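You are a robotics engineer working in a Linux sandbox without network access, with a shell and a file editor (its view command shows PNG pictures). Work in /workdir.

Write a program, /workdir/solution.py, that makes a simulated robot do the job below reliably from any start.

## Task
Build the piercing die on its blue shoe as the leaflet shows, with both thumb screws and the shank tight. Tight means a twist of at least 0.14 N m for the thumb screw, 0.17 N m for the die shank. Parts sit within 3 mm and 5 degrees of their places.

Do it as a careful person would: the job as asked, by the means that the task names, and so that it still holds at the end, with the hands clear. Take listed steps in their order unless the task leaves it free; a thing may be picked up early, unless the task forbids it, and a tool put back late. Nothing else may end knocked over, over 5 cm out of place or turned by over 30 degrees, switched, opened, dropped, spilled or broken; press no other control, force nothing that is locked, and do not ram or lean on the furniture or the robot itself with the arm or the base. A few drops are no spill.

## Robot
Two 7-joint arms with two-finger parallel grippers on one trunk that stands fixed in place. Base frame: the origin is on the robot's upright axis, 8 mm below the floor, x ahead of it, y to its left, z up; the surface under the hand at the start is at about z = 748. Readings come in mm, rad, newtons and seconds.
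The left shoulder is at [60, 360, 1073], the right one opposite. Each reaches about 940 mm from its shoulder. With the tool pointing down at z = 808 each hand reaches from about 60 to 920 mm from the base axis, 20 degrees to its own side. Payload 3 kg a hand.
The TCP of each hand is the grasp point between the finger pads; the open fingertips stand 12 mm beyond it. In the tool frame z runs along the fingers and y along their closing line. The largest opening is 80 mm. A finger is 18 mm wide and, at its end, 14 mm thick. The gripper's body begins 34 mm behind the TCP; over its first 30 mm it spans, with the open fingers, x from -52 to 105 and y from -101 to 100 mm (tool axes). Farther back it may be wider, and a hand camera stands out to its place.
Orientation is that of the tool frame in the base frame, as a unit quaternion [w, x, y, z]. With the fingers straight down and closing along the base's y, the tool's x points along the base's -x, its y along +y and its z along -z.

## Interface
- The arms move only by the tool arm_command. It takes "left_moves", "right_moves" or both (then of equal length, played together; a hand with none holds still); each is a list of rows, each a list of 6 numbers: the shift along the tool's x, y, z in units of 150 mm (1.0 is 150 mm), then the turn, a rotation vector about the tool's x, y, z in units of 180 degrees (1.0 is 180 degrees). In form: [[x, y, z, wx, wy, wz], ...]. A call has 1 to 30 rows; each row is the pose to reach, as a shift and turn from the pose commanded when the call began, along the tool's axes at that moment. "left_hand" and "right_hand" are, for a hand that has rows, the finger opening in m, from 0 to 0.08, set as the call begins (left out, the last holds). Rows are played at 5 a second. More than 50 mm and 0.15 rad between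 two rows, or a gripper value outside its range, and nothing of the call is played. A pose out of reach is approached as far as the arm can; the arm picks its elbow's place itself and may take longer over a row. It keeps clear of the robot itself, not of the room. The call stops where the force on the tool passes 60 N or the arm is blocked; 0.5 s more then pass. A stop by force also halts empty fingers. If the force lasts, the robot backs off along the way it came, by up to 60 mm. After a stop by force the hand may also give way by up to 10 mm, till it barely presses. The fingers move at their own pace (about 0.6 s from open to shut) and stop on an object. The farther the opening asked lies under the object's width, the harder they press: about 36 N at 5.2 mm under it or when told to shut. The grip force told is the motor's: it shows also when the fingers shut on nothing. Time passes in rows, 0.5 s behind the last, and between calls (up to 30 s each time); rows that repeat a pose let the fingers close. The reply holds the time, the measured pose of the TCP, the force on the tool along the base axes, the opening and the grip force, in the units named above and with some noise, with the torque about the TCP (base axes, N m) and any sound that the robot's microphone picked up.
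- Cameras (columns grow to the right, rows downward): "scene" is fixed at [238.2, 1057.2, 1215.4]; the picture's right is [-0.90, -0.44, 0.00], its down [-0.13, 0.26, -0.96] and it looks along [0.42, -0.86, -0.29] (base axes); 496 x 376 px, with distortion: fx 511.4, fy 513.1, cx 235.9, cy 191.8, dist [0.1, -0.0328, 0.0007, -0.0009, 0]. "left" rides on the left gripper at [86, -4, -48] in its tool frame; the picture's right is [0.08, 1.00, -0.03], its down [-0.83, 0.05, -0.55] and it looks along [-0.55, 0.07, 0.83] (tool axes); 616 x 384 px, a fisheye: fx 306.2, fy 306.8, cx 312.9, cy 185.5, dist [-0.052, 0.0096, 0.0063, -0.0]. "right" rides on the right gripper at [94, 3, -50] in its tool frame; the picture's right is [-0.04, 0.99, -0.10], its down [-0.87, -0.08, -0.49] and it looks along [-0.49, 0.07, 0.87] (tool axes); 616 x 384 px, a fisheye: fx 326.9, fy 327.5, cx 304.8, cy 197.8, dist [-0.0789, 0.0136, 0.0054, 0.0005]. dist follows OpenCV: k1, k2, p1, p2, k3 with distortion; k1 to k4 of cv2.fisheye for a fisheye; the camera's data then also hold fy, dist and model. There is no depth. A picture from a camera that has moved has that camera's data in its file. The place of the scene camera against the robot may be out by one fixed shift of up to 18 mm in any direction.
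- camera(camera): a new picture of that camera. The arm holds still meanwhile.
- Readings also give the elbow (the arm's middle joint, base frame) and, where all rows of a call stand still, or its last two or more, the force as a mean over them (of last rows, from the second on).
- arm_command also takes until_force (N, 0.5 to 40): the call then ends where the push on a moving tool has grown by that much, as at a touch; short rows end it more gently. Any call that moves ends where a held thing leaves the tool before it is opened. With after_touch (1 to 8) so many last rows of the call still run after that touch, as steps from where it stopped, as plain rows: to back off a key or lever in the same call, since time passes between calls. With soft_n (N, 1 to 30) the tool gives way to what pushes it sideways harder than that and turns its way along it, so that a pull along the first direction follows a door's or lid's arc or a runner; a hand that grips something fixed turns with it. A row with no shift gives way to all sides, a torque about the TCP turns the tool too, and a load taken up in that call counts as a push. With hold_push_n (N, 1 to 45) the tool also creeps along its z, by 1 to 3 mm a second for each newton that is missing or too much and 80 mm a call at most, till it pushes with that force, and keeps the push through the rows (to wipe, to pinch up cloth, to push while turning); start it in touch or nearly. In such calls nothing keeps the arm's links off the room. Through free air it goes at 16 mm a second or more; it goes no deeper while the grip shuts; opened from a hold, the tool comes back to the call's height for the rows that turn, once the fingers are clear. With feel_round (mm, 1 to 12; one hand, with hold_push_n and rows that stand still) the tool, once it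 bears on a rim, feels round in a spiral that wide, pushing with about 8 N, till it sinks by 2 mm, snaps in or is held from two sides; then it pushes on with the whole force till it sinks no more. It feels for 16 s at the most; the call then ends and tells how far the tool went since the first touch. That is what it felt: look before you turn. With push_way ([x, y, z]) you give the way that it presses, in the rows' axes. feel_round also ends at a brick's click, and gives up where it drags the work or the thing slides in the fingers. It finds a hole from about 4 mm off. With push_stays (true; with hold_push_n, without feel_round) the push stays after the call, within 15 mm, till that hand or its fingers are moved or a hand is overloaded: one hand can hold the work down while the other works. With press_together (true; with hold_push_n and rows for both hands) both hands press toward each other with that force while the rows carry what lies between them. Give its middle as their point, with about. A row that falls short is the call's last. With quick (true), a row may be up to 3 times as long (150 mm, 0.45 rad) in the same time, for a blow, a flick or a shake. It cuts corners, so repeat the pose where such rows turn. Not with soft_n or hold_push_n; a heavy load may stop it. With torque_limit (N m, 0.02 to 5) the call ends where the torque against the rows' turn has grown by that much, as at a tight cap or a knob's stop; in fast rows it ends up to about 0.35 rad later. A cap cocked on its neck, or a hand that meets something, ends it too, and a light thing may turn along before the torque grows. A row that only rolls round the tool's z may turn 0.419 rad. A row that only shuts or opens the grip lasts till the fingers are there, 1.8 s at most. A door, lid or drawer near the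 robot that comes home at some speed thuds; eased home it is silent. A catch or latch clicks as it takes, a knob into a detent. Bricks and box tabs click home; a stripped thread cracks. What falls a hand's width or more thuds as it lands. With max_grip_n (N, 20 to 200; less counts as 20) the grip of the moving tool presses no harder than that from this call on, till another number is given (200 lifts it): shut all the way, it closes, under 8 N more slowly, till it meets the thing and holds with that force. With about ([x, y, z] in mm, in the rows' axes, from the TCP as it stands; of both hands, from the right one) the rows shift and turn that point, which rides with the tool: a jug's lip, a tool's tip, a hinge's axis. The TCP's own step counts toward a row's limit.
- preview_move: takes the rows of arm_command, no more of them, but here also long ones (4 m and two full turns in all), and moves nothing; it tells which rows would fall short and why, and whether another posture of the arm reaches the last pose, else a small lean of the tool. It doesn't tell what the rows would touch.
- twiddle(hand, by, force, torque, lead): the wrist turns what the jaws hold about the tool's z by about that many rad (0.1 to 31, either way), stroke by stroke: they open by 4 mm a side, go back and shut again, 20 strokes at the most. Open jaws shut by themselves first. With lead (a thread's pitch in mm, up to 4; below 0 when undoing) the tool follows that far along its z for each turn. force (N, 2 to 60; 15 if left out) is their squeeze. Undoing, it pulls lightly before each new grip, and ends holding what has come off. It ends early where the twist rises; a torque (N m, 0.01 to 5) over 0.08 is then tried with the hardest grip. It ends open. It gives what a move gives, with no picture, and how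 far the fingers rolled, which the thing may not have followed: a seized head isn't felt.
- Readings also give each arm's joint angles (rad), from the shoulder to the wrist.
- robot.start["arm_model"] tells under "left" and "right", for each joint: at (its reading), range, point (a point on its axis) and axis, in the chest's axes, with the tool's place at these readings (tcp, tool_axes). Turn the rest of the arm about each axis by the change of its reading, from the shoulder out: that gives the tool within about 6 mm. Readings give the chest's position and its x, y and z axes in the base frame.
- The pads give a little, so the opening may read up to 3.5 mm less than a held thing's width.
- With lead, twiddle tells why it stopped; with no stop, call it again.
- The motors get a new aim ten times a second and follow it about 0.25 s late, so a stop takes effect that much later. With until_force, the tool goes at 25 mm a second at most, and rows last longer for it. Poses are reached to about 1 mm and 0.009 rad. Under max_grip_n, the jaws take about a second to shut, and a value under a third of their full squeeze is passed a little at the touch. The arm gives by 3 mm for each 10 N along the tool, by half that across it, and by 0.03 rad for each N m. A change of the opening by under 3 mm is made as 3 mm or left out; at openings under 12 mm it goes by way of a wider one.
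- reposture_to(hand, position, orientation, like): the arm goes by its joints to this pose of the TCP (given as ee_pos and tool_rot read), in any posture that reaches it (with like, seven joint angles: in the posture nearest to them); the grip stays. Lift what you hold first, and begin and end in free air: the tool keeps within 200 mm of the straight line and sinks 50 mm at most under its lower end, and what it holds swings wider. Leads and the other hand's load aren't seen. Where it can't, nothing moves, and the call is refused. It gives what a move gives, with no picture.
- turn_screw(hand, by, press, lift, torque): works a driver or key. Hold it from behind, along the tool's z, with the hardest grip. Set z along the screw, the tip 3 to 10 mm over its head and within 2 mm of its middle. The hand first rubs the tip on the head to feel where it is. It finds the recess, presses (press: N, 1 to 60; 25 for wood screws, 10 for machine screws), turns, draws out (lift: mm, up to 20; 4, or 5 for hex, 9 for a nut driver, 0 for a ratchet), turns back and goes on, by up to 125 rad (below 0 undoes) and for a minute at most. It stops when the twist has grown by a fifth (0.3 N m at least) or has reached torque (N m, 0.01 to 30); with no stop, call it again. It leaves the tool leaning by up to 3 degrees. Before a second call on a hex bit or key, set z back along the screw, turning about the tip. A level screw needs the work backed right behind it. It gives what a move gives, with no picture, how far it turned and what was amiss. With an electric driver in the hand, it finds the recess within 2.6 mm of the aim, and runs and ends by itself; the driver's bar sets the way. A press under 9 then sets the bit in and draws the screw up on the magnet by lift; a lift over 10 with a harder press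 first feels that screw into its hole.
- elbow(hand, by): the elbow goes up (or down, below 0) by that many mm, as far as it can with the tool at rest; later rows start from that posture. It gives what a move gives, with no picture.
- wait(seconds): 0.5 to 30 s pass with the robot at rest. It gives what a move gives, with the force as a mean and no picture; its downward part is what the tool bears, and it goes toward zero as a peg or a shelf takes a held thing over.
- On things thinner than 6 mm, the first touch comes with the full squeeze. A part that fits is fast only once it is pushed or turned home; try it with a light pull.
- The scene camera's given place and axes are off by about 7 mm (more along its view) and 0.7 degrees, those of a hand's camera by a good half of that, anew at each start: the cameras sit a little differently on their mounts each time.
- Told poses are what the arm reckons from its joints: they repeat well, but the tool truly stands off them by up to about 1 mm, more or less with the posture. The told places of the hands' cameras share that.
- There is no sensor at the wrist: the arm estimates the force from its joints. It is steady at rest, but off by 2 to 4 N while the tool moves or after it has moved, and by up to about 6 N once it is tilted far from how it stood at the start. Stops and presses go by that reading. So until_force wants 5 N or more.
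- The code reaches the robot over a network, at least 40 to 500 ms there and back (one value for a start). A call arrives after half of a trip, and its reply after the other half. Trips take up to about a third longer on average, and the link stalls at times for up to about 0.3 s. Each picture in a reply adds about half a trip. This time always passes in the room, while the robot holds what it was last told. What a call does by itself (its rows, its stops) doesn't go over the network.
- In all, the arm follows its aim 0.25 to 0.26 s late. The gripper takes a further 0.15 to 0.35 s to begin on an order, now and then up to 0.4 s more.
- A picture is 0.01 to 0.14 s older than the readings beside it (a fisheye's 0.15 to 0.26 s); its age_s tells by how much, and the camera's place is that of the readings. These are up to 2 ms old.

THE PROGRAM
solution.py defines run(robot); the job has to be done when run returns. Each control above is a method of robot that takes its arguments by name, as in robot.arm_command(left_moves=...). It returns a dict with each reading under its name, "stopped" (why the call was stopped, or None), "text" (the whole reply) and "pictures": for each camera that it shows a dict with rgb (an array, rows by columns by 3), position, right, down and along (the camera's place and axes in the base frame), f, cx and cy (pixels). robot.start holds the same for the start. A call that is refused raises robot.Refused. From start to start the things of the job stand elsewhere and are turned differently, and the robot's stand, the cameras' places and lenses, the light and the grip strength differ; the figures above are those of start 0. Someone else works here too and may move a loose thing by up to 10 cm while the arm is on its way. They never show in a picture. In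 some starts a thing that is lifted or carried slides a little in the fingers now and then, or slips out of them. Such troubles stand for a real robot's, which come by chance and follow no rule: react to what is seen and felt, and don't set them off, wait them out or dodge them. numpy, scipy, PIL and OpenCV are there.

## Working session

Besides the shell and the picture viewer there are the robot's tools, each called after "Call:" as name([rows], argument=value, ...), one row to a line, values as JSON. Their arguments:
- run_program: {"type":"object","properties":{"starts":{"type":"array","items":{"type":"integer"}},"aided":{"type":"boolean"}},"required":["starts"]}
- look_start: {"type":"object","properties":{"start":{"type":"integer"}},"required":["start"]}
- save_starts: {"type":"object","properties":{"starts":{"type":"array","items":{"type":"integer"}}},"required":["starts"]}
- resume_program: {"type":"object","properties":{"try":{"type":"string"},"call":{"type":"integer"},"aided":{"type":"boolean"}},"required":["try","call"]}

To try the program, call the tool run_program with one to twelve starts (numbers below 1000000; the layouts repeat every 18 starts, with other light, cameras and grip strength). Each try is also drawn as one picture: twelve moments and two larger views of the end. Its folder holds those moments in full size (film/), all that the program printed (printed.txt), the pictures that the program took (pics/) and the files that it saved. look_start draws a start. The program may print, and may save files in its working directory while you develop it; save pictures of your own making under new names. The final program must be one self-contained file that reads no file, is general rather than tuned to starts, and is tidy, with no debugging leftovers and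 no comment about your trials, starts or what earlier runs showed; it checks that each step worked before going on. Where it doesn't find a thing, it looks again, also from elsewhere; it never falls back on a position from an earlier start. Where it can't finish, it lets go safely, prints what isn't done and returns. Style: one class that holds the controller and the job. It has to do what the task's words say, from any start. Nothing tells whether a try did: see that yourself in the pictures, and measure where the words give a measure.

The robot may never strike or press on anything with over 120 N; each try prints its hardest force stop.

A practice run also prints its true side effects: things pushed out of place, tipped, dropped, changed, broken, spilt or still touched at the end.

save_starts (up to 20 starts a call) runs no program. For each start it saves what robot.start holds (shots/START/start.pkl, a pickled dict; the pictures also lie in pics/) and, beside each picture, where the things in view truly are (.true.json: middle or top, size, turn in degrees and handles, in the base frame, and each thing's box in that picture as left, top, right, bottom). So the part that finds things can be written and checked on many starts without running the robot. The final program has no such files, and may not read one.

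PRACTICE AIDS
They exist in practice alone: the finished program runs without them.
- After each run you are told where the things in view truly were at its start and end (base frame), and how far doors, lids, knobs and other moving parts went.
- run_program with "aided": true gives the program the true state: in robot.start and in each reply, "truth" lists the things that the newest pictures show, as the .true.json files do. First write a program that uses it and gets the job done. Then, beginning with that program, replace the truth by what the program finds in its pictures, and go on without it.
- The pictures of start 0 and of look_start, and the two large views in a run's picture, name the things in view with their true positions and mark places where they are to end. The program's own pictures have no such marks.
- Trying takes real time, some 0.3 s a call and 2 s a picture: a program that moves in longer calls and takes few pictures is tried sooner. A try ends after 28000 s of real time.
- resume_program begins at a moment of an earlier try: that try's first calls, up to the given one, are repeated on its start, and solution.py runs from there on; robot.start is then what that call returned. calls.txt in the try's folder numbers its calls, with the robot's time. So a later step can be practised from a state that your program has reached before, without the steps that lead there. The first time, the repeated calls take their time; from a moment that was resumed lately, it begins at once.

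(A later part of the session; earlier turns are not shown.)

```bash
cd /workdir; cat dev/p2_vision.py
```

```text
# ---------------------------------------------------------------------------- pictures

def project(view, points, camera=None):
    """Pixels of base frame points in a hand camera's fisheye picture."""
    camera = view.camera if camera is None else camera
    return to_pixels(view, (np.asarray(points, float) - camera[:3, 3]) @ camera[:3, :3])


def to_pixels(view, local):
    radius = np.hypot(local[..., 0], local[..., 1]) + 1e-9
    angle = np.arctan2(radius, local[..., 2])
    bent = angle * np.polyval([*view.dist[::-1], 1], np.minimum(angle, 1.3) ** 2)
    return local[..., :2] * (bent / radius)[..., None] * view.focal + view.centre


def sample(image, pixels):
    image, pixels = np.asarray(image, np.float32), np.asarray(pixels, np.float32)
    return cv2.remap(image, pixels[..., 0], pixels[..., 1], cv2.INTER_LINEAR)


def blank_out(mask, pixels, margin):
    hull = cv2.convexHull(np.clip(pixels, -2000, 2000).round().astype(np.int32))
    cv2.fillConvexPoly(mask, hull, 0)
    cv2.polylines(mask, [hull], True, 0, 2 * margin + 1)


def shades(rgb):
    """Brightness and two colour differences for finding edges, and their usual slope from grain."""
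    r, g, b = np.moveaxis(np.sqrt(rgb.astype(np.float32) + 4), 2, 0)
    image = cv2.GaussianBlur(np.dstack([(r + g + b) / 3, 2 * (r - g), 1.5 * (b - g)]), (0, 0), 0.85)
    return image, np.median(norm(np.gradient(image[60:-60, 100:-100], axis=1)))


def make_view(picture, hand, tool, gap, correction, green):
    """A picture with its lens, its told pose and a mask of what the hand leaves free."""
    axes = np.array([picture['right'], picture['down'], picture['along']], float).T
    told = frame(Rotation.from_matrix(axes).as_matrix(), picture['position'])
    view = Record(hand=hand, tool=tool, gap=gap, told=told, camera=told, rgb=picture['rgb'],
                  dist=np.array(picture['dist']), focal=np.array([picture['f'], picture['fy']]),
                  centre=np.array([picture['cx'], picture['cy']]))
    if correction is not None:
        view.camera = calibrated(view, correction)
    view.free = free_of_hand(view, gap)
    view.shades, view.grain = shades(view.rgb)
    view.green = bench_green(view) if green is None else green
    view.colours = {material: np.float16(likeness) for material, likeness in colours(view).items()}
    return view


def free_of_hand(view, gap):
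    """A mask of the lens's circle less the fingers at an opening."""
    rows, columns = np.indices(view.rgb.shape[:2])
    mask = (np.hypot(columns - view.centre[0], rows - view.centre[1]) < 308).astype(np.float32)
    for box in hand_boxes(gap)[:7]:
        corners = lattice(*(np.linspace(*side, 5) for side in box))
        blank_out(mask, project(view, placed(view.tool, corners)), 16 if view.camera is view.told else 4)
    return mask


def tones(view):
    """Red against green, blue against green and brightness, all as logarithms."""
    log = np.log(cv2.GaussianBlur(view.rgb.astype(np.float32), (0, 0), 0.8) + 8)
    return np.dstack([log[..., 0] - log[..., 1], log[..., 2] - log[..., 1], log[..., 1]])


def bench_green(view):
    """The tone that the bench has in a camera, from a picture that shows much of it."""
    pixels = project(view, lattice(range(620, 930, 6), range(-520, 520, 6), [BENCH_LEVEL]))[None]
    values = sample(tones(view), pixels)[sample(view.free, pixels) > 0.99]
    green = (values[:, 0] + values[:, 1] < -0.12) & (np.abs(values[:, 0] - values[:, 1]) < 0.38)
    return np.median(values[green] if green.mean() > 0.3 else values, axis=0)


def bench_tone(view, tone):
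    """The commonest tone of a picture near its camera's green."""
    values, middle = tone[::4, ::4][view.free[::4, ::4] > 0], view.green
    for _ in range(4):
        weight = np.exp(-norm((values - middle) / (0.07, 0.07, 0.6)) ** 2)
        middle = (weight @ values + 100 * view.green) / (weight.sum() + 100)
    return middle


def colours(view):
    """How much each pixel looks like each material, judged against the green bench."""
    tone = tones(view)
    r, b, light = np.moveaxis(tone - bench_tone(view, tone).astype(np.float32), 2, 0)
    red = ramp(r, 0.65, 0.85)
    yellow = ramp(-b, 0.1, 0.28) * ramp(r - b, 0.35, 0.55) * ramp(r, 0.1, 0.2) * (1 - red)
    plain = 1 - ramp(np.abs(r - b), 0.2, 0.32)
    grey = ramp(r + b, 0.1, 0.22) * plain
    bench = (1 - ramp(np.hypot(r, b), 0.08, 0.17)) * ramp(light, -1, -0.7)
    local = light - cv2.blur(light * bench, (61, 61)) / (cv2.blur(bench, (61, 61)) + 1e-3)
    return {'bench': bench, 'ground': bench, 'red': red, 'yellow': yellow,
            'blue': ramp(b - r, 0.2, 0.32), 'grey': grey, 'light': light,
            'wood': ramp(r, 0.2, 0.3) * ramp(r - b, 0.25, 0.4) * (1 - ramp(-b, 0.5, 0.7)) * (1 - red),
            'steel': np.maximum(grey, plain * ramp(np.abs(local), 0.2, 0.4)),
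            'black': ramp(-light, 0.35, 0.7) * ramp(r + b, 0, 0.15),
            'paper': grey * ramp(light, 0, 0.25)}


# ---------------------------------------------------------------------------- finding things

def resting_tilts(kind):
    """How a part can rest: upright, on its side and, where its ends differ, on its head."""
    shape = SHAPES[kind]
    return [0, np.pi / 2, np.pi][:1 if not shape.round else 2 if shape.plain else 3]


def steady_tilts(kind):
    """How a part is best put down: slender and top-heavy ones on their side."""
    if kind in ('button', 'spring', 'stop pin'):
        return [0, np.pi / 2]
    return [np.pi / 2] if SHAPES[kind].round else [0]


def tipped_tilt(kind):
    """The tilt of a lying part whose thin end has sunk to the ground."""
    (_, neck, radius, _), *stem = SHAPES[kind].steps
    return np.pi / 2 - min((np.arctan2(radius - r, neck - end) for _, end, r, _ in stem), default=0)


def resting_pose(kind, tilt, scale, x, y, level, yaw):
    """The pose of a thing at rest with its middle over (x, y); lying, its top points to yaw."""
    rot = spin(yaw) @ rotation([0, tilt, 0])
    pose = frame(rot, (x, y, 0) + rot[:, 2] * SHAPES[kind].length * scale / 2)
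    return shifted(pose, (level - placed(pose, np.vstack(solids(kind, scale)))[:, 2].min()) * UP)


def propped(kind, pose, scale, floor, obstacles):
    """A lying thing's pose, lifted and tipped so that it bears on a floor and on the prisms under it."""
    shape = SHAPES[kind]
    middle = placed(pose, -shape.length * scale / 2 * UP)
    if shape.round:
        underside = np.vstack([placed(pose, np.outer(span(a, b, 3), UP) * scale) - r * scale * UP
                               for a, b, r, _ in shape.steps])
    else:
        xs, ys = (span(-side / 2, side / 2, 4) for side in shape.size[:2])
        underside = placed(pose, lattice(xs, ys, [-shape.length]) * scale)
    under = np.where(plan_distance(underside, obstacles) < -1.5, obstacles[:, 6], floor).max(1)
    ways = unit(pose[:3, [2] if shape.round else [0, 1]].T * (1, 1, 0))
    levers = np.c_[np.ones(len(under)), (underside - middle) @ ways.T]
    lift, *slopes = linprog(np.eye(1 + len(ways))[0], -levers, underside[:, 2] - under,
                            bounds=[(None, None)] + [(-0.7, 0.7)] * len(ways)).x
    return frame(rotation(np.cross(slopes @ ways, UP)), middle + lift * UP) @ shifted(pose, -middle)


def tilted(kind, pose, scale, turn):
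    """A pose turned about the thing's middle, by a rotation vector in its own axes."""
    middle = -SHAPES[kind].length * scale / 2 * UP
    return pose @ frame(rotation(turn), middle) @ frame(pos=-middle)


def stencil(kind, tilt, scale):
    """A thing seen from above: groups of (material, heights, points about its middle)."""
    if kind == 'leaflet':
        xs = np.linspace(-1, 1, 24) * (LEAFLET_HALF_WIDTH - 10)
        ends = np.array([-1, 1]) * (LEAFLET_HALF_WIDTH + 20)
        return [('paper', (6,), lattice(xs, [6 * LEAFLET_SLOPE])),
                ('paper', (70,), lattice(xs, [70 * LEAFLET_SLOPE])),
                ('around ground', (0,), np.vstack([lattice(xs, [-6]), lattice(ends, [0, 3, 6])]))]
    shape = SHAPES[kind]
    top = shape.length * scale
    if not shape.round:
        x, y = shape.size[:2] * scale / 2
        return [(shape.colour, (top,), rim(x - 4, y - 4, x / 6)),
                ('around ground', (0, top), rim(x + 5, y + 5, x / 6)),
                ('hole', (top,), np.vstack([circle(max(r - 3.5, 0), 4) + (u, v, 0)
                                            for u, v, r in shape.holes * scale]))]
    radius = shape.radius * scale
    steps = [(a * scale, b * scale, r * scale, colour) for a, b, r, colour in shape.steps]
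    if tilt != np.pi / 2:
        _, end, r, colour = steps[0]
        heights = (2, -end - 2) if tilt else (top + end + 2, top - 2)
        mirrors = colour == 'steel' and not tilt        # upright steel shows the ground in its flank
        return [(colour, heights[mirrors:], circle(0.7 * r, 12)), ('around ground', (0, top), circle(radius + 4, 16))]
    groups = [(colour, (radius,), lattice(top / 2 + span(a - 2, b + 2, 4), np.array([-1, 0, 1]) * max(r - 4, 0) * 0.7))
              for a, b, r, colour in steps if a - b > 7]
    around = [lattice(top / 2 + span(a - 3, b + 3, 5), (-r - 5, r + 5)) for a, b, r, _ in steps]
    around.append(lattice((-top / 2 - 6, top / 2 + 6), (-3, 0, 3)))
    return groups + [('around ground', (radius,), np.vstack(around))]


def plan_view(views, low, high, level, cell=2.):
    """The pictures merged into maps of a level patch; layer() gives the map of one material."""
    grid = np.stack(np.meshgrid(np.arange(low[0], high[0], cell), np.arange(low[1], high[1], cell),
                                [level], indexing='ij'), -1)[:, :, 0]
    coarse = cv2.resize(grid, (grid.shape[1] // 3, grid.shape[0] // 3))
    layers = {}

    def one_view(view, material, height):
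        points = coarse + UP * height
        ray = view.camera[:3, 3] - points
        pixels, weight = (cv2.resize(values.astype(np.float32), grid.shape[1::-1]) for values in
                          (project(view, points), unit(ray)[..., 2] ** 3 * 300 / norm(ray)))
        weight = weight * sample(view.free, pixels)
        if material != 'hole':
            return sample(view.colours[material], pixels), weight
        brush = np.ones((int(20 / cell) | 1,) * 2)
        dip = cv2.morphologyEx(sample(view.colours['light'], pixels), cv2.MORPH_BLACKHAT, brush)
        return ramp(dip, 0.08, 0.35), weight

    def layer(material, heights):
        """A thing's own material shows at all of its heights, that around it at one at least."""
        key = material, tuple(np.round(heights))
        if key not in layers:
            merge, unseen = (np.max, 0.6) if material.startswith('around') else (np.min, 0.2)
            total, weights = 0.01 * unseen, 0.01
            for view in views:
                values, weight = zip(*(one_view(view, material.split()[-1], h) for h in heights))
                total, weights = total + np.min(weight, 0) * merge(values, 0), weights + np.min(weight, 0)
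            layers[key] = total / weights
        return layers[key]

    return Record(layer=layer, grid=grid, cell=cell)


def matches(plan, groups, yaws, count, allowed=True):
    """The best places (score, x, y, yaw) for a stencil among the allowed cells of a plan."""
    maps = [plan.layer(material, heights) for material, heights, _ in groups]
    extent = max(norm(points).max() for _, _, points in groups)
    stride = 2 if extent > 150 else 1
    near = int(norm(groups[0][2]).min() / plan.cell) + 2
    likely = (cv2.dilate(maps[0], np.ones((2 * near + 1,) * 2)) > 0.35) & allowed
    cells = np.argwhere(likely[::stride, ::stride]) * stride
    pad = int(extent / plan.cell) + 2
    steps = (maps[0].shape[1] + 2 * pad, 1)
    maps = [np.pad(values, pad, constant_values=0.2).ravel() for values in maps]
    index = (cells + pad) @ steps
    best, best_yaw = np.zeros(len(cells)), np.zeros(len(cells))
    for yaw in yaws:
        alive, score = np.arange(len(cells)), np.ones(len(cells))
        for i, (values, (material, _, points)) in enumerate(zip(maps, groups)):
            offsets = np.round((points @ spin(yaw).T)[:, :2] / plan.cell).astype(int) @ steps
            share = sum(values[index[alive] + offset] for offset in offsets) / len(offsets)
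            score = score * share ** (2 if material.startswith('around') else 0.6 if i else 1)
            alive, score = alive[score > 0.06], score[score > 0.06]
        better = score > best[alive]
        best[alive[better]], best_yaw[alive[better]] = score[better], yaw
    found = []
    while len(found) < count and best.max(initial=0) > 0:
        i = best.argmax()
        found.append((best[i], *plan.grid[tuple(cells[i])][:2], best_yaw[i]))
        best[norm(cells - cells[i]) * plan.cell < max(12, extent / 2)] = 0
    return found
```

```bash
cd /workdir; cat dev/p3_fit.py
```

```text
# ---------------------------------------------------------------------------- measuring things

def solids(kind, scale):
    """Corner points of each convex piece of a thing, in its own frame."""
    shape = SHAPES[kind]
    if not shape.round:
        x, y = shape.size[:2] / 2
        return [np.vstack([rim(x, y, 12), rim(x, y, 12, -shape.length)]) * scale]
    return [np.vstack([circle(r, 16, a), circle(r, 16, b)]) * scale for a, b, r, _ in shape.steps]


def slab_outline(shape):
    """Points on a slab's holes and upper edges, their outward directions and their group."""
    points, outward = [], []
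    for x, y, r in shape.holes:
        ring = circle(1, int(14 + 2 * r))
        points.append(ring * r + (x, y, 0))
        outward.append(-ring)
    on_holes = sum(map(len, points))
    x, y = shape.size[:2] / 2
    for s in (-1, 1):
        for edge, way in ((lattice(span(4 - x, x - 4, 5), [s * y]), (0, s, 0)),
                          (lattice([s * x], span(4 - y, y - 4, 4)), (s, 0, 0))):
            points.append(edge)
            outward.append(np.tile(way, (len(edge), 1)))
    points, outward = np.vstack(points), np.vstack(outward)
    return points, np.cross(UP, outward), outward, (np.arange(len(points)) >= on_holes).astype(int)


def turned_outline(shape, eye):
    """The same for a round part, seen from eye in its own frame."""
    pieces = []
    toward = unit(eye * (1, 1, 0))

    def ring(radius, z, side=None):
        ways = circle(1, int(20 + 2 * radius))
        pieces.extend((way * radius + UP * z, np.cross(UP, way), way) for way in ways
                      if side is None or side * (way @ toward - radius / (norm(eye[:2]) + 1e-6)) > 0)

    for i, (a, b, r, _) in enumerate(shape.steps):
        grazing = r / (norm(eye[:2]) + 1e-6)
        for s in (-1, 1) if grazing < 0.5 else ():
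            way = toward * grazing + s * np.cross(UP, toward) * np.sqrt(1 - grazing ** 2)
            pieces += [(way * r + UP * z, UP, way) for z in span(a - 1, b + 1, 2)]
        for z, sign, j in ((a, 1, i - 1), (b, -1, i + 1)):
            beyond = shape.steps[j][2] if 0 <= j < len(shape.steps) else 0
            faces_eye, chamfer = sign * (eye[2] - z) > 0, min(shape.chamfer, r / 5)
            if faces_eye and not beyond:
                ring(r - chamfer, z, 1)
                ring(r - 0.1 * chamfer, z - 0.7 * sign * chamfer, -1)
                if shape.bore:
                    ring(shape.bore, z)
            elif beyond < r:
                ring(r - 0.4 * chamfer, z - 0.4 * sign * chamfer, -1 if faces_eye else 1)
            elif beyond == r and sign > 0:
                ring(r, z, 1)
    points, tangent, outward = map(np.array, zip(*pieces))
    rays = points[:, None] + unit(eye - points)[:, None] * np.arange(2, 45.)[:, None]
    covered = np.zeros(len(points), bool)
    for a, b, r, _ in shape.steps:
        covered |= ((rays[..., 2] < a - 0.7) & (rays[..., 2] > b + 0.7) & (norm(rays[..., :2]) < r - 0.7)).any(1)
    return points[~covered], tangent[~covered], outward[~covered], np.ones((~covered).sum(), int)


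def find_edges(view, kind, pose, scale, window, floor):
    """Looks across a thing's expected outline, within window mm, for its edges in the picture."""
    shape = SHAPES[kind]
    eye = placed(np.linalg.inv(pose), view.camera[:3, 3]) / scale
    points, tangent, outward, group = turned_outline(shape, eye) if shape.round else slab_outline(shape)
    pixels, ahead, beside = (project(view, placed(pose, p * scale))
                             for p in (points, points + 0.1 * tangent, points + 0.1 * outward))
    along = unit(ahead - pixels)
    across = along[:, ::-1] * (1, -1)
    across *= np.sign(np.sum(across * (beside - pixels), 1))[:, None]
    width = max(2., window * view.focal[0] / (norm(eye) * scale))
    steps = np.arange(-np.ceil(width) - 4, np.ceil(width) + 4.1, 0.5)
    line = pixels[:, None] + across[:, None] * steps[:, None]
    slope = np.gradient(np.mean([sample(view.shades, line + t * along[:, None]) for t in (-1, 0, 1)], 0), 0.5, axis=1)
    strength = norm(slope) / view.grain
    strength[group == 0] *= np.where(slope[group == 0, :, 0] < 0, 1, 0.3)
    peaks = (strength >= np.roll(strength, 1, 1)) & (strength >= np.roll(strength, -1, 1))
    merit = strength * peaks * np.exp(-(steps / width) ** 2) * (np.abs(steps) <= width + 1)
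    best, rows = np.clip(merit.argmax(1), 2, len(steps) - 3), np.arange(len(points))
    low, top, high = (strength[rows, best + i] for i in (-2, 0, 2))
    offset = steps[best] + np.clip(0.5 * (high - low) / np.maximum(2 * top - low - high, 1e-6), -0.5, 0.5)
    seen = sample(view.free, line[:, np.abs(steps) <= 3]).min(1) > 0.99
    seen &= placed(pose, points * scale)[:, 2] > floor
    weight = ramp(top * (merit.max(1) > 0), 1, 5)
    return Record(view=view, points=points[seen], across=across[seen], group=group[seen],
                  pixels=(pixels + across * offset[:, None])[seen], weight=weight[seen],
                  share=seen.mean())


def edge_errors(edges, pose, scale, bloom, camera=None):
    """How far each edge lies off the outline, in pixels; blur widens each group by its bloom."""
    expected = project(edges.view, placed(pose, edges.points * scale), camera)
    return np.sum((edges.pixels - expected) * edges.across, 1) - bloom[edges.group]


def fit(views, kind, pose, scale, axes, spread, windows=(4, 2, 1, 0.5), floor=0.):
    """Fits a thing's outline, as far as it lies above floor, to pictures.

    spread says how far it may move along and turn about the three axes of the pose axes, and
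    how far its scale may change. The result's support is the share of the outline that was found.
    """
    spread = np.r_[spread, 0.4, 0.4]
    loose = spread > 0

    def unpack(x):
        values = np.zeros(9)
        values[loose] = x * spread[loose]
        motion = axes @ frame(rotation(values[3:6]), values[:3]) @ np.linalg.inv(axes)
        return motion @ pose, scale + values[6], values[7:]

    def errors(x):
        return np.concatenate([edge_errors(edges, *unpack(x)) for edges in found])

    def misfit(x, softness):
        """Stray edges count for little, and all those of one picture for no more than 16."""
        error = errors(x) * weight / softness
        trust = softness * np.sqrt(16 * len(views) / max(len(error), 20))
        return np.r_[trust * np.sign(error) * np.sqrt(np.log1p(error ** 2)), x]

    x = np.zeros(loose.sum())
    for window in windows:
        found = [find_edges(view, kind, *unpack(x)[:2], window, floor) for view in views]
        weight = np.concatenate([edges.weight for edges in found])
        x = least_squares(misfit, x, args=[max(window, 0.6)], ftol=1e-4).x
    hits = (np.abs(errors(x)) < 1.2) & (weight > 0.4)
    by_view = np.split(hits, np.cumsum([len(edges.weight) for edges in found])[:-1])
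    return Record(pose=unpack(x)[0], scale=unpack(x)[1], edges=found, support=hits.sum() / max(len(hits), 20),
                  supports=[(some.sum() + 3) / (len(some) + 6) for some in by_view])


def coverage(view, kind, pose, scale, floor=0.):
    """In a picture, the share of a thing's own colour within its outline, and that of ground round it."""
    def share(region, material):
        return ((region * view.free * view.colours[material]).sum() + 5) / ((region * view.free).sum() + 10)

    masks = np.ones((3, *view.free.shape), np.float32)
    for solid, (mask, margin) in product(solids(kind, scale), zip(masks, (0, 3, 6))):
        blank_out(mask, project(view, np.maximum(placed(pose, solid), (-np.inf, -np.inf, floor))), margin)
    return share(1 - masks[0], SHAPES[kind].colour), share(masks[1] - masks[2], 'ground')


def calibrated(view, correction):
    return view.told @ frame(rotation(correction[3:6]), correction[:3])


def adjust_camera(sightings, pose, scale, rise=15.):
    """The error of a camera's mount that best explains the shoe's edges in several pictures."""
    spread = np.array([4, 4, 6, 0.007, 0.007, 0.007, 15, 15, rise, 0.1, 0.05, 0.4, 0.4])

    def unpack(x):
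        v = x * spread
        return v[:6], frame(spin(v[9]) @ pose[:3, :3], pose[:3, 3] + v[6:9]), scale + v[10], v[11:]

    def errors(x):
        correction, *shoe = unpack(x)
        error = np.concatenate([edge_errors(edges, *shoe, calibrated(edges.view, correction)) * edges.weight
                                for edges in sightings])
        return np.r_[error / np.sqrt(0.5 + np.hypot(0.5, error / 1.2)), 0.5 * x]

    return unpack(least_squares(errors, np.zeros(len(spread))).x)[:3]


# ---------------------------------------------------------------------------- reach and room

UPPER_ARM, FOREARM = 327., 393.
FOREARM_BALLS = np.array([(0, 0, 68), (60, 0, 62), (120, 0, 62), (180, 0, 62),     # along, inward, radius
                          (0, 88, 52), (70, 85, 48), (140, 60, 48)])
FULL_STRETCH = 714.             # the farthest that a wrist is sent from its shoulder
ARM_GIVE = 0.33                 # mm for each newton along the tool
PICK_OPENING = 10.              # how much wider than a part the fingers come down on it
RELEASE_OPENING = 8.
GRIPS_PER_SLANT = 8
SHOVE_SKEW = 0.25               # how far askew a slab follows a push on its side


def prisms(kind, pose, scale):
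    """A thing as upright prisms: rows of x, y, yaw, half length, half width, rounding and top."""
    if kind == 'leaflet':
        return [(*placed(pose, (0, LEAFLET_SLOPE * (z - 20) + 60, 0))[:2], heading(pose[:3, 0]),
                 LEAFLET_HALF_WIDTH + 15, 60, 0, pose[2, 3] + z) for z in range(20, 320, 30)]
    shape = SHAPES[kind]
    if not shape.round:
        top = placed(pose, solids(kind, scale)[0])[:, 2].max()
        return [(*pose[:2, 3], heading(pose[:3, 0]), *shape.size[:2] * scale / 2, 0, top)]
    rows, tilt = [], norm(pose[:2, 2])
    for a, b, r, _ in shape.steps:
        ends, r = placed(pose, np.outer((a, b), UP) * scale), r * scale
        half = norm(ends[0, :2] - ends[1, :2]) / 2
        body = (half, r, 0) if tilt > 0.7 else (half, 0, r)
        rows.append((*ends.mean(0)[:2], heading(pose[:3, 2]), *body, ends[:, 2].max() + r * tilt))
    return rows


def plan_distance(points, obstacles):
    """Distance, seen from above, of each point from each prism; below zero inside it."""
    x, y, yaw, half_x, half_y, rounding, _ = np.asarray(obstacles).T
    dx, dy = points[..., 0, None] - x, points[..., 1, None] - y
    u = np.abs(dx * np.cos(yaw) + dy * np.sin(yaw)) - half_x
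    v = np.abs(dy * np.cos(yaw) - dx * np.sin(yaw)) - half_y
    return np.hypot(np.maximum(u, 0), np.maximum(v, 0)) + np.minimum(np.maximum(u, v), 0) - rounding


@cache
def hand_points(gap):
    """Points on the underside of the hand, in the tool frame."""
    points = []
    for i, (x, y, z) in enumerate(hand_boxes(gap)):
        step = 5 if i < 6 else 11
        points.append(lattice(span(*x, step), span(*y, step), z[1:]))
        points.append(lattice(x, span(*y, 2 * step), span(*z, 2 * step)[:-1]))
    return np.vstack(points)


def grip_width(kind, scale):
    shape = SHAPES[kind]
    return scale * (2 * shape.radius if shape.round else shape.size[1])


def side_grips(kind, scale, slant):
    """Ways to hold a part by its sides at a slant: poses of the tool in its frame and how poor each is."""
    shape = SHAPES[kind]
    if shape.round:
        asides, depths = np.arange(-12, 13, 1.5), np.r_[np.arange(-9, 12, 1.5), np.arange(12, shape.length / 2, 8)]
        thick = min(b for _, b, r, _ in shape.steps if r == shape.radius)
        flank = lattice([0], [0], np.arange(thick + 0.25, 0, 0.5)) * scale
    else:
        asides, depths = np.array([-40, -20, 0, 20, 40]), np.arange(-9, shape.length - 10, 0.5)
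        flank = lattice(np.arange(0.5, shape.size[0]) - shape.size[0] / 2, [0], -np.arange(0.5, shape.length)) * scale
    rot, places = rotation([0, -slant, 0]) @ DOWN, lattice(asides, [0], -depths)
    x, _, z = np.moveaxis((flank - places[:, None]) @ rot, 2, 0)
    edge = np.minimum(9 - np.abs(x), np.minimum(FINGERTIP - z, z + 7))
    contact = ramp(edge, -0.5, 1.5).sum(1) * (0.5 if shape.round else 0.07) + 1e-6
    costs = 8 / contact + 0.7 * np.sqrt(abs(slant)) + slant ** 2 + np.abs(places) @ (0.03, 0, 0.005)
    off_palm = (np.vstack(solids(kind, scale)) @ rot[:, 2]).min() - places @ rot[:, 2] > -30
    best = [i for i in np.argsort(costs) if contact[i] > 3 and off_palm[i]]
    return frame(rot, places[best]), costs[best]


def end_grips(length):
    """The same for holding a lying round part by its two ends."""
    axis = np.array([(0, 0, 3), (0, 0, 6), (0, 0, 9.5), (3, 0, 6), (-3, 0, 6), (5, 0, 8), (-5, 0, 8),
                     (7.5, 0, 9.5), (-7.5, 0, 9.5)])
    return frame(rotation([np.pi / 2, 0, 0]), -length / 2 * UP) @ frame(pos=-axis), 1.3 + 0.05 * norm(axis)


@cache
def square_grips(kind, scale):
    """A part's grips: for each width that it can be held by, the opening and groups of like grips."""
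    shape = SHAPES[kind]
    slants = np.radians(np.arange(-150, 151, 7.5) if shape.round else np.arange(-45, 46, 7.5))
    families = [(grip_width(kind, scale), [side_grips(kind, scale, slant) for slant in slants])]
    if shape.round and shape.length < 66:
        families.append((shape.length * scale, [end_grips(shape.length * scale)]))
    return [Record(width=width, opening=width + PICK_OPENING, groups=groups) for width, groups in families]


@cache
def skew_grips(kind, scale):
    """The same with the fingers askew to a lying part, which they turn as they close."""
    def family(skew):
        groups = [(frame(rotation([skew, 0, 0]) @ tools[:, :3, :3], tools[:, :3, 3]), costs + 2 + 4 * abs(skew))
                  for tools, costs in square]
        return Record(width=width, opening=width / np.cos(skew) + 30 * abs(np.tan(skew)) + PICK_OPENING, groups=groups)

    width, slants = grip_width(kind, scale), np.radians(np.outer((-1, 1), np.arange(45, 136, 15))).ravel()
    square = [side_grips(kind, scale, slant) for slant in slants]
    return [family(skew) for skew in np.radians([-44, -22, 22, 44])]


def symmetries(kind):
    """The turns about its axis that leave a part as it is."""
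    return frame(spin(np.radians(np.arange(0, 360, 10 if SHAPES[kind].round else 180))))
```

```bash
cd /workdir; cat dev/lib.py dev/debug.py dev/t_slip.py dev/t_job.py; cat tmp/t31.py tmp/t33.py
```

```text
import sys, glob, pickle, os, json
import numpy as np, cv2
from types import SimpleNamespace as Record
np.set_printoptions(precision=2, suppress=True, linewidth=200)
src = ''.join(open(f).read() for f in sorted(glob.glob('/workdir/dev/p[1-9]*.py')))
exec(src, globals())
sys.path.insert(0, '/workdir/dev')
from sheet import sheet
_G = {}
def load(path, correction=None):
    d, state, truth = pickle.load(open(path, 'rb'))
    v = Record(**d); v.rgb = cv2.imdecode(v.rgb, 1)
    if correction is not None: v.camera = calibrated(v, correction[v.hand]) if correction[v.hand] is not None else v.told
    elif state['correction'][v.hand] is None: v.camera = v.told
    v.shades, v.grain = shades(v.rgb)
    v.free = free_of_hand(v, v.gap)
    if not hasattr(v, 'green'):
        key = os.path.dirname(path), v.hand
        if key not in _G:
            for f in sorted(glob.glob(key[0] + '/*.pkl'))[2::4]:
                w = Record(**pickle.load(open(f, 'rb'))[0])
                if w.hand == v.hand: w.rgb = cv2.imdecode(w.rgb, 1); w.free = free_of_hand(w, w.gap); _G[key] = bench_green(w); break
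        v.green = _G[key]
    v.colours = {k: np.float16(x) for k, x in colours(v).items()}; v.state = state; v.truth = truth
    return v
def load_run(d, final=True):
    files = sorted(glob.glob(d + '/v/*.pkl'))
    st = pickle.load(open(files[-1], 'rb'))[1]
    return [load(f, st['correction'] if final else None) for f in files], Record(**st)
def ortho(v, pose, hx, hy, res=0.4):
    xs = np.arange(-hx, hx, res); ys = np.arange(hy, -hy, -res)
    g = np.stack(list(np.meshgrid(xs, ys)) + [np.zeros((len(ys), len(xs)))], -1)
    return sample(v.rgb, project(v, g @ pose[:3, :3].T + pose[:3, 3]))
NAMES = {'dowel pin': 'dowel', 'guide post': 'post', 'die plate': 'die plate', 'die button': 'button', 'stripper plate': 'stripper',
         'lift spring': 'spring', 'punch plate': 'punch plate', 'headed punch': 'punch', 'top plate': 'top plate', 'stop pin': 'stop pin', 'thumb screw': 'screw', 'die shank': 'shank'}
import collections; NAMES = collections.defaultdict(lambda: 'other', NAMES)
def truths(views):
    out = {}
    for v in views:
        t = v.truth
        if isinstance(t, dict): t = t.get('things', t)
        for x in t or []:
            out[(x['name'], tuple(np.round(np.array(x['centre'][:2]) / 6)))] = x
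    res = []
    for x in out.values():
        if not any(y['name'] == x['name'] and norm(np.array(y['centre']) - x['centre']) < 4 for y in res): res.append(x)
    return res
def crop(v, kind, pose, scale, size=250, draw=True, margin=1.15, edges=None):
    shape = SHAPES[kind]
    eye = placed(np.linalg.inv(pose), v.camera[:3, 3]) / scale
    pts = (turned_outline(shape, eye) if shape.round else slab_outline(shape))[0]
    px = project(v, placed(pose, pts * scale))
    c = (px.max(0) + px.min(0)) / 2; z = size / (max(np.ptp(px, axis=0)) * margin + 12)
    M = np.array([[z, 0, size / 2 - z * c[0]], [0, z, size / 2 - z * c[1]]])
    rgb = (255 * (v.rgb / 255.) ** 0.7 * (0.75 + 0.25 * v.free[..., None])).astype('uint8')
    im = cv2.warpAffine(rgb, M, (size, size), flags=cv2.INTER_CUBIC)
    if draw:
        for p in px * z + M[:, 2]: cv2.circle(im, tuple((p * 16).round().astype(int)), 12, (255, 0, 255), -1, cv2.LINE_AA, 4)
    if edges is not None:
        for p in edges.pixels * z + M[:, 2]: cv2.circle(im, tuple((p * 16).round().astype(int)), 10, (0, 255, 255), -1, cv2.LINE_AA, 4)
    return im
def closes(d):
    out = {}
    for l in open(d + '/log.txt'):
        if ' close ' in l:
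            n, i = map(int, l.split()[-2:]); out.setdefault(i, []).append(load(f'{d}/v/{n:04d}.pkl'))
    return out
def restore(d, n=None, verbose=False):
    files = sorted(glob.glob(f'{d}/c/*.pkl'))
    f = (files[0] if files else sorted(glob.glob(d + '/v/*.pkl'))[-1]) if n is None else f'{d}/v/{n:04d}.pkl' if os.path.exists(f'{d}/v/{n:04d}.pkl') else f'{d}/c/{n:04d}.pkl'
    state = pickle.load(open(f, 'rb'))[1]
    for p in state['parts']:
        for k, x in dict(ground='bench', missed=False, last=None, width=None).items(): vars(p).setdefault(k, x)
        if not isinstance(p.ground, list): p.ground = ['wood'] if p.ground is None else [] if p.ground == 'bench' else [p.ground]
    b = DieBuilder.__new__(DieBuilder); vars(b).update(state); b.note = print if verbose else (lambda *a: None)
    b.latest = {}
    for f in sorted(glob.glob(d + '/v/*.pkl'))[:5:4]:
        v = load(f, b.correction); b.latest[v.hand] = v
    return b
def hand_truth(d):
    """per held picture: truth centre minus believed centre (tool axes), truth tilt minus believed tilt"""
    out = []
    for f in sorted(glob.glob(d + '/v/*.pkl')):
        v, st, T = pickle.load(open(f, 'rb')); part = st['held'][v['hand']]
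        if part is None or not T: continue
        pose = v['tool'] @ part.grip; c = placed(pose, (0, 0, -SHAPES[part.kind].length * st['scale'] / 2))
        t = min(T, key=lambda t: norm(t['centre'] - c))
        if norm(t['centre'] - c) < 25: out.append((v['n'], part.kind, (t['centre'] - c) @ v['tool'][:3, :3], t['tilt'] - np.degrees(np.arccos(pose[2, 2].clip(-1, 1)))))
    return out
def draw_map(b, extra=(), lo=(430, -620), hi=(1060, 620), z=0.8):
    im = np.full((int((hi[0] - lo[0]) * z), int((hi[1] - lo[1]) * z), 3), 255, np.uint8)
    px = lambda p: np.c_[(hi[1] - p[:, 1]) * z, (hi[0] - p[:, 0]) * z].round().astype(np.int32)
    cv2.polylines(im, [px(b.bench)], True, (0, 160, 0))
    for t in b.things:
        if t.pose is None: continue
        for x, y, yaw, hx, hy, r, top in prisms(t.kind, t.pose, b.scale)[:1 if t.kind == 'leaflet' else 9]:
            ring = (rim(hx, hy, 30)[:, None] + circle(r, 12)).reshape(-1, 3)
            cv2.polylines(im, [cv2.convexHull(px(placed(frame(spin(yaw), (x, y, 0)), ring)))], True, (0, 0, 0), 1, cv2.LINE_AA)
        if t.kind not in ('dowel', 'punch'): cv2.putText(im, t.kind[:7], tuple(px(t.pose[None, :3, 3])[0] + (10, 0)), 0, 0.35, (200, 0, 0), 1, cv2.LINE_AA)
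    for h in HANDS: cv2.circle(im, tuple(px(b.shoulder[h][None])[0]), int(755 * z), (150, 150, 255))
    for p in extra: cv2.polylines(im, [px(p)], True, (0, 0, 255))
    return im
def tidy_pic(f):
    p = json.load(open(f[:-3] + 'json')); p['rgb'] = cv2.imread(f)[..., ::-1].copy(); return p
def tidy_view(d, n, gap=80, correction=np.zeros(6)):
    fs = sorted(glob.glob(f'/workdir/runs/{d}/pics/*.png'), key=lambda f: int(f.split('/')[-1].split('_')[0]))
    f = next(f for f in fs if int(f.split('/')[-1].split('_')[0]) >= n and 'scene' not in f); hand = f.split('_')[-1][:-4]
    first = [g for g in fs if g.endswith(hand + '.png') and int(g.split('/')[-1].split('_')[0]) > 0][0]
    tool0 = frame(attitude(0, -0.1), (560, 390 * SIDE[hand], 1025))
    v0 = make_view(tidy_pic(first), hand, tool0, 80, None, None)
    told = make_view(tidy_pic(f), hand, tool0, 80, None, v0.green).told
    return make_view(tidy_pic(f), hand, told @ np.linalg.inv(v0.told) @ tool0, gap, correction, v0.green)
def staged(src, level, scale, x, y, yaw, filled, loose={}):
    """a builder like that of debug run src, with the shoe elsewhere and the first seats filled"""
    b = restore('/workdir/runs/' + src); dz = level - b.level; b.level, b.scale = level, scale
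    for t in b.things:
        if t.pose is not None: t.pose = shifted(t.pose, dz * UP)
        if getattr(t, 'floor', None): t.floor += dz
    b.shoe.pose = resting_pose('shoe', 0, scale, x, y, level, np.radians(yaw))
    for seat in b.seats[:filled]: b.occupy(seat, b.loose_parts(seat.kind)[0]); seat.proud = 0
    b.unreached = {h: [] for h in HANDS}
    return b

# ======== debug harness (not in the final file)
import pickle, time, traceback
np.set_printoptions(precision=2, suppress=True, linewidth=200)
_LOG = open('log.txt', 'w'); _T0 = time.time()
def _fmt(a):
    if isinstance(a, (float, np.floating)): return f'{a:.3f}'
    return str(a)
def _note(self, *a):
    print(f'[{self.robot.n} t{self.reading["time"]:.0f} r{time.time()-_T0:.0f}]', *map(_fmt, a), file=_LOG, flush=True)
DieBuilder.note = _note
class Spy:
    def __init__(s, robot):
        s.r = robot; s.start = robot.start; s.Refused = robot.Refused; s.n = 0; s.truth = robot.start.get('truth')
        s.f = open('trace.txt', 'w')
    def __getattr__(s, name):
        def call(**kw):
            r = getattr(s.r, name)(**kw); s.n += 1
            if 'truth' in r: s.truth = r['truth']
            if isinstance(s.truth, dict): s.truth = s.truth.get('things')
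            h = kw.get('hand') or ('left' if 'left_moves' in kw else 'right')
            o = {k: (len(v) if k.endswith('moves') else v) for k, v in kw.items()}
            extra = [l for l in r['text'].split('\n') if l.split(':')[0] not in s.start and 'joints allow' not in l and 'mean force' not in l and 'so far' not in l]
            st = '' if name in ('camera', 'preview_move') else f"t{r['time']} {r[h+'_ee_pos']} F{r[h+'_contact_force']} M{r[h+'_moment']} gap {r[h+'_finger_gap']} {r[h+'_gripper_force']} q7 {r[h+'_joint angles'][6]}"
            print(s.n, name, o, st, ' | '.join(e[:230] for e in extra), file=s.f, flush=True)
            return r
        return call
_picture = DieBuilder.picture
def _pic(self, hand):
    v = _picture(self, hand); v.n = self.robot.n
    import os; os.makedirs('v', exist_ok=True)
    state = {k: x for k, x in vars(self).items() if k not in ('robot', 'latest')}
    d = {k: x for k, x in vars(v).items() if k not in ('free', 'shades', 'colours')}
    d['rgb'] = cv2.imencode('.png', v.rgb)[1]
    pickle.dump((d, state, self.robot.truth), open(f'v/{v.n:04d}.pkl', 'wb'))
    return v
DieBuilder.picture = _pic

def _checkpoint(self, name):
    import os; os.makedirs('c', exist_ok=True)
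    state = {k: x for k, x in vars(self).items() if k not in ('robot', 'latest')}
    pickle.dump((self.robot.n, state), open(f'c/{self.robot.n:04d}.pkl', 'wb'))
    self.note('CHECKPOINT', name)
DieBuilder.checkpoint = _checkpoint
def _restore(robot, blob):
    import base64, zlib
    n, state = pickle.loads(zlib.decompress(base64.b64decode(blob)))
    b = DieBuilder.__new__(DieBuilder); vars(b).update(state)
    b.robot = Spy(robot); b.robot.n = n; b.robot.start = state['reading']; b.latest = {}
    for h in HANDS: b.picture(h)
    return b
RESUME = None
def _spy_on(self, hand, seat):
    self.picture(hand)
    return [(t['name'][:5], t['centre'][:2], round(t['foot_top_z'][1] - seat.part.pose[2, 3], 1), t['yaw']) for t in self.robot.truth or [] if (seat.kind in t['name'] and norm(np.array(t['centre'][:2]) - seat.part.pose[:2, 3]) < 15) or seat.base in t['name']]
DieBuilder.spy_on = _spy_on
def _true_top(self):
    T = self.robot.truth or []; c0 = self.shoe.pose[:3, 3]
    get = lambda *N: [t for t in T if t['name'] in N and norm((t['centre'] - c0)[:2]) < 150]
    lo = get('die shoe', 'die plate', 'stripper plate'); hi = get('punch plate', 'top plate', 'die shank')
    yaws = [t['yaw'] % 180 for t in get('die plate', 'stripper plate', 'punch plate', 'top plate')] + [t['yaw'] for t in get('die shank')]
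    for k in ('thumb screw', 'dowel pin'):
        if len(get(k)) == 2: lo += get(k)
    if len(get('headed punch')) == 2: hi += get('headed punch')
    if lo: self.lo = np.mean([t['centre'] for t in lo], 0)
    if not hi or not hasattr(self, 'lo'): return None
    return f"true {((np.mean([t['centre'] for t in hi], 0) - self.lo) @ self.shoe.pose[:3, :3])[:2]} lo {self.lo[:2]} yaws {yaws} z {[t['centre'][2] for t in hi]}"
DieBuilder.true_top = _true_top
LAST = 99
_rng = np.random.default_rng()
_play, _pick = DieBuilder.play, DieBuilder.pick
P = {'post': 0.6, 'die plate': 0.5, 'punch': 0.5, 'dowel': 0.45}
def pick2(self, part, goal, plan):
    self.slip = int(_rng.integers(4, 26)) if not getattr(part, 'slipped', 0) and _rng.random() < P.get(part.kind, 0.4) else None
    _pick(self, part, goal, plan)
def play2(self, hand, poses, **options):
    part = self.held[hand]
    if part is not None and not options and getattr(self, 'slip', None) is not None:
        k = self.slip; self.slip -= len(poses)
        if self.slip < 0:
            self.slip = None; part.slipped = 1
            if k: _play(self, hand, poses[:k])
            _play(self, hand, poses[k:k + 4], **{hand + '_hand': (part.width + 8) / 1000})
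            self.note('INJECT', part.kind, self.tool(hand)[:3, 3], placed(self.tool(hand), self.load_points(hand))[:, 2].min() - self.level)
            self.set_gap(hand, 0); self.set_gap(hand, 0)
    return _play(self, hand, poses, **options)
DieBuilder.play, DieBuilder.pick = play2, pick2
DieBuilder.tighten = lambda self, seat: None
def run(robot):
    b = DieBuilder(Spy(robot))
    try:
        b.attempt(b.survey, tries=2); b.checkpoint('survey'); home = b.shoe.pose
        def guarded(step, *a):
            try:
                b.attempt(step, *a, tries=4); return True
            except (Failure, robot.Refused) as f:
                b.note('GIVEUP', f)
                with suppress(Failure): b.let_go()
                b.parts = [p for p in b.parts if p.pose is not None]
        guarded(b.bring_shoe_near) or guarded(b.bring_shoe_near)
        for seat in b.seats:
            if any(s.part is None and (s.kind == seat.base or (s.kind, seat.kind) in (('post', 'spring'), ('spring', 'punch plate'))) for s in b.seats) or not b.loose_parts(seat.kind): continue
            b.checkpoint(seat.kind); guarded(b.complete, seat)
        guarded(b.drag, b.shoe, home, 22, False)
    except Exception:
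        b.note(traceback.format_exc())
    import resource; b.note('MEM', resource.getrusage(0).ru_maxrss // 1000)
def run(robot):
    b = DieBuilder(Spy(robot))
    try:
        b.run()
    except Exception:
        b.note(traceback.format_exc())
LAST = 99
exec(open('/workdir/dev/lib.py').read())
import time
b=staged('025_start237',749.5,0.94,619,-106,-84,17)
g=pickle.load(open('tmp/g.pkl','rb'))[0]
part=b.loose_parts()[0]; seat=b.seats[-1]; goal=b.goal_of(seat); print(part.pose[:3,3], b.block.pose[:3,3])
part.width=23.5; b.held['right']=part
for turn in (0,):
  for down in (0,5):
    part.grip=frame(rotation([0,turn,0]))@g@frame(pos=(0,0,-down))
    try: r=np.degrees(np.arccos(-b.place_pose('right',goal)[2,2])).round()
    except Failure as f: r=f
    t=time.time(); ok=[]
    spots=b.free_spots(part)
    for s in spots:
        try: ok.append(int(np.degrees(np.arccos(-b.place_pose('right',s)[2,2]))))
        except Failure: ok.append(None)
    print(turn,down,r,ok,round(time.time()-t,1))
print([ (s.pose[:2,3].round(),np.degrees(heading(s.pose[:3,2])).round()) for s in spots])
part.grip=g
for s in spots:
    tools=s.pose@symmetries('shank')@np.linalg.inv(part.grip); gap=31.5
    h=b.is_handy('shank',tools,gap,s.floor-1.5); i=np.argmin(tools[:,2,2]); t=tools[i]
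    print(h.sum(),t[2,:3],b.fingertip_height(t,gap)-s.floor,b.strain('right',t),b.stretch('right',t),b.twist('right',t),b.bend('right',t),b.clearance('right',t,hand_points(gap),b.obstacles()))
print(FULL_STRETCH)
exec(open('/workdir/dev/lib.py').read())
import time
b=staged('029_start305',744.5,0.96,635,-75,-81,11); b.note=print
part=min(b.loose_parts('spring'),key=lambda p:norm(p.pose[:2,3]-(603,92)))
V=[tidy_view('034_start1025',n) for n in (885,888,891,894)]
# rough calibration on the shoe
for v in V:
    w=Record(**{**vars(v),'free':b.free_part(v,b.shoe.pose[2,3])})
    r=fit([w],'shoe',b.shoe.pose,b.scale,b.shoe.pose,(3,3,3,0.015,0.015,.02,0),(7,4,2,1,.5)); print(r.support,(r.pose-b.shoe.pose)[:3,3])
    v.camera=b.shoe.pose@np.linalg.inv(r.pose)@v.camera
part.pose=None; part.last=np.array([600,0,850.])
b.find_parts(V[:2],b.surfaces(part.last,170),b.parts,sure=0.15)
print(part.pose,part.floor-b.level,part.ground)
pickle.dump((vars(b)|{'note':0},V,b.parts.index(part) if 0 else [p is part for p in b.parts].index(True)),open('tmp/s1025.pkl','wb'))
b.stereo=lambda *a,**k:V[2:]
try: b.inspect('right',part)
except Failure as f: print(f)
true=resting_pose('spring',np.pi/2,b.scale,598,-17,b.level+23.03,0)
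ims=[]
st,V,i=pickle.load(open('tmp/s1025.pkl','rb')); part.pose=st['parts'][i].pose
B=b.bare(V,b.landmarks(part)[:,2].max(),part.ground,[part])
r=b.fit_resting(B[:3],'spring',part.pose,part.floor-1); print(r.support,r.supports,placed(r.pose,(0,0,-30.7)))
for v in B:
    print(coverage(v,'spring',r.pose,b.scale)); ims.append(crop(v,'spring',r.pose,b.scale,330))
cv2.imwrite('tmp/pv.png',np.hstack(ims)[...,::-1])
```

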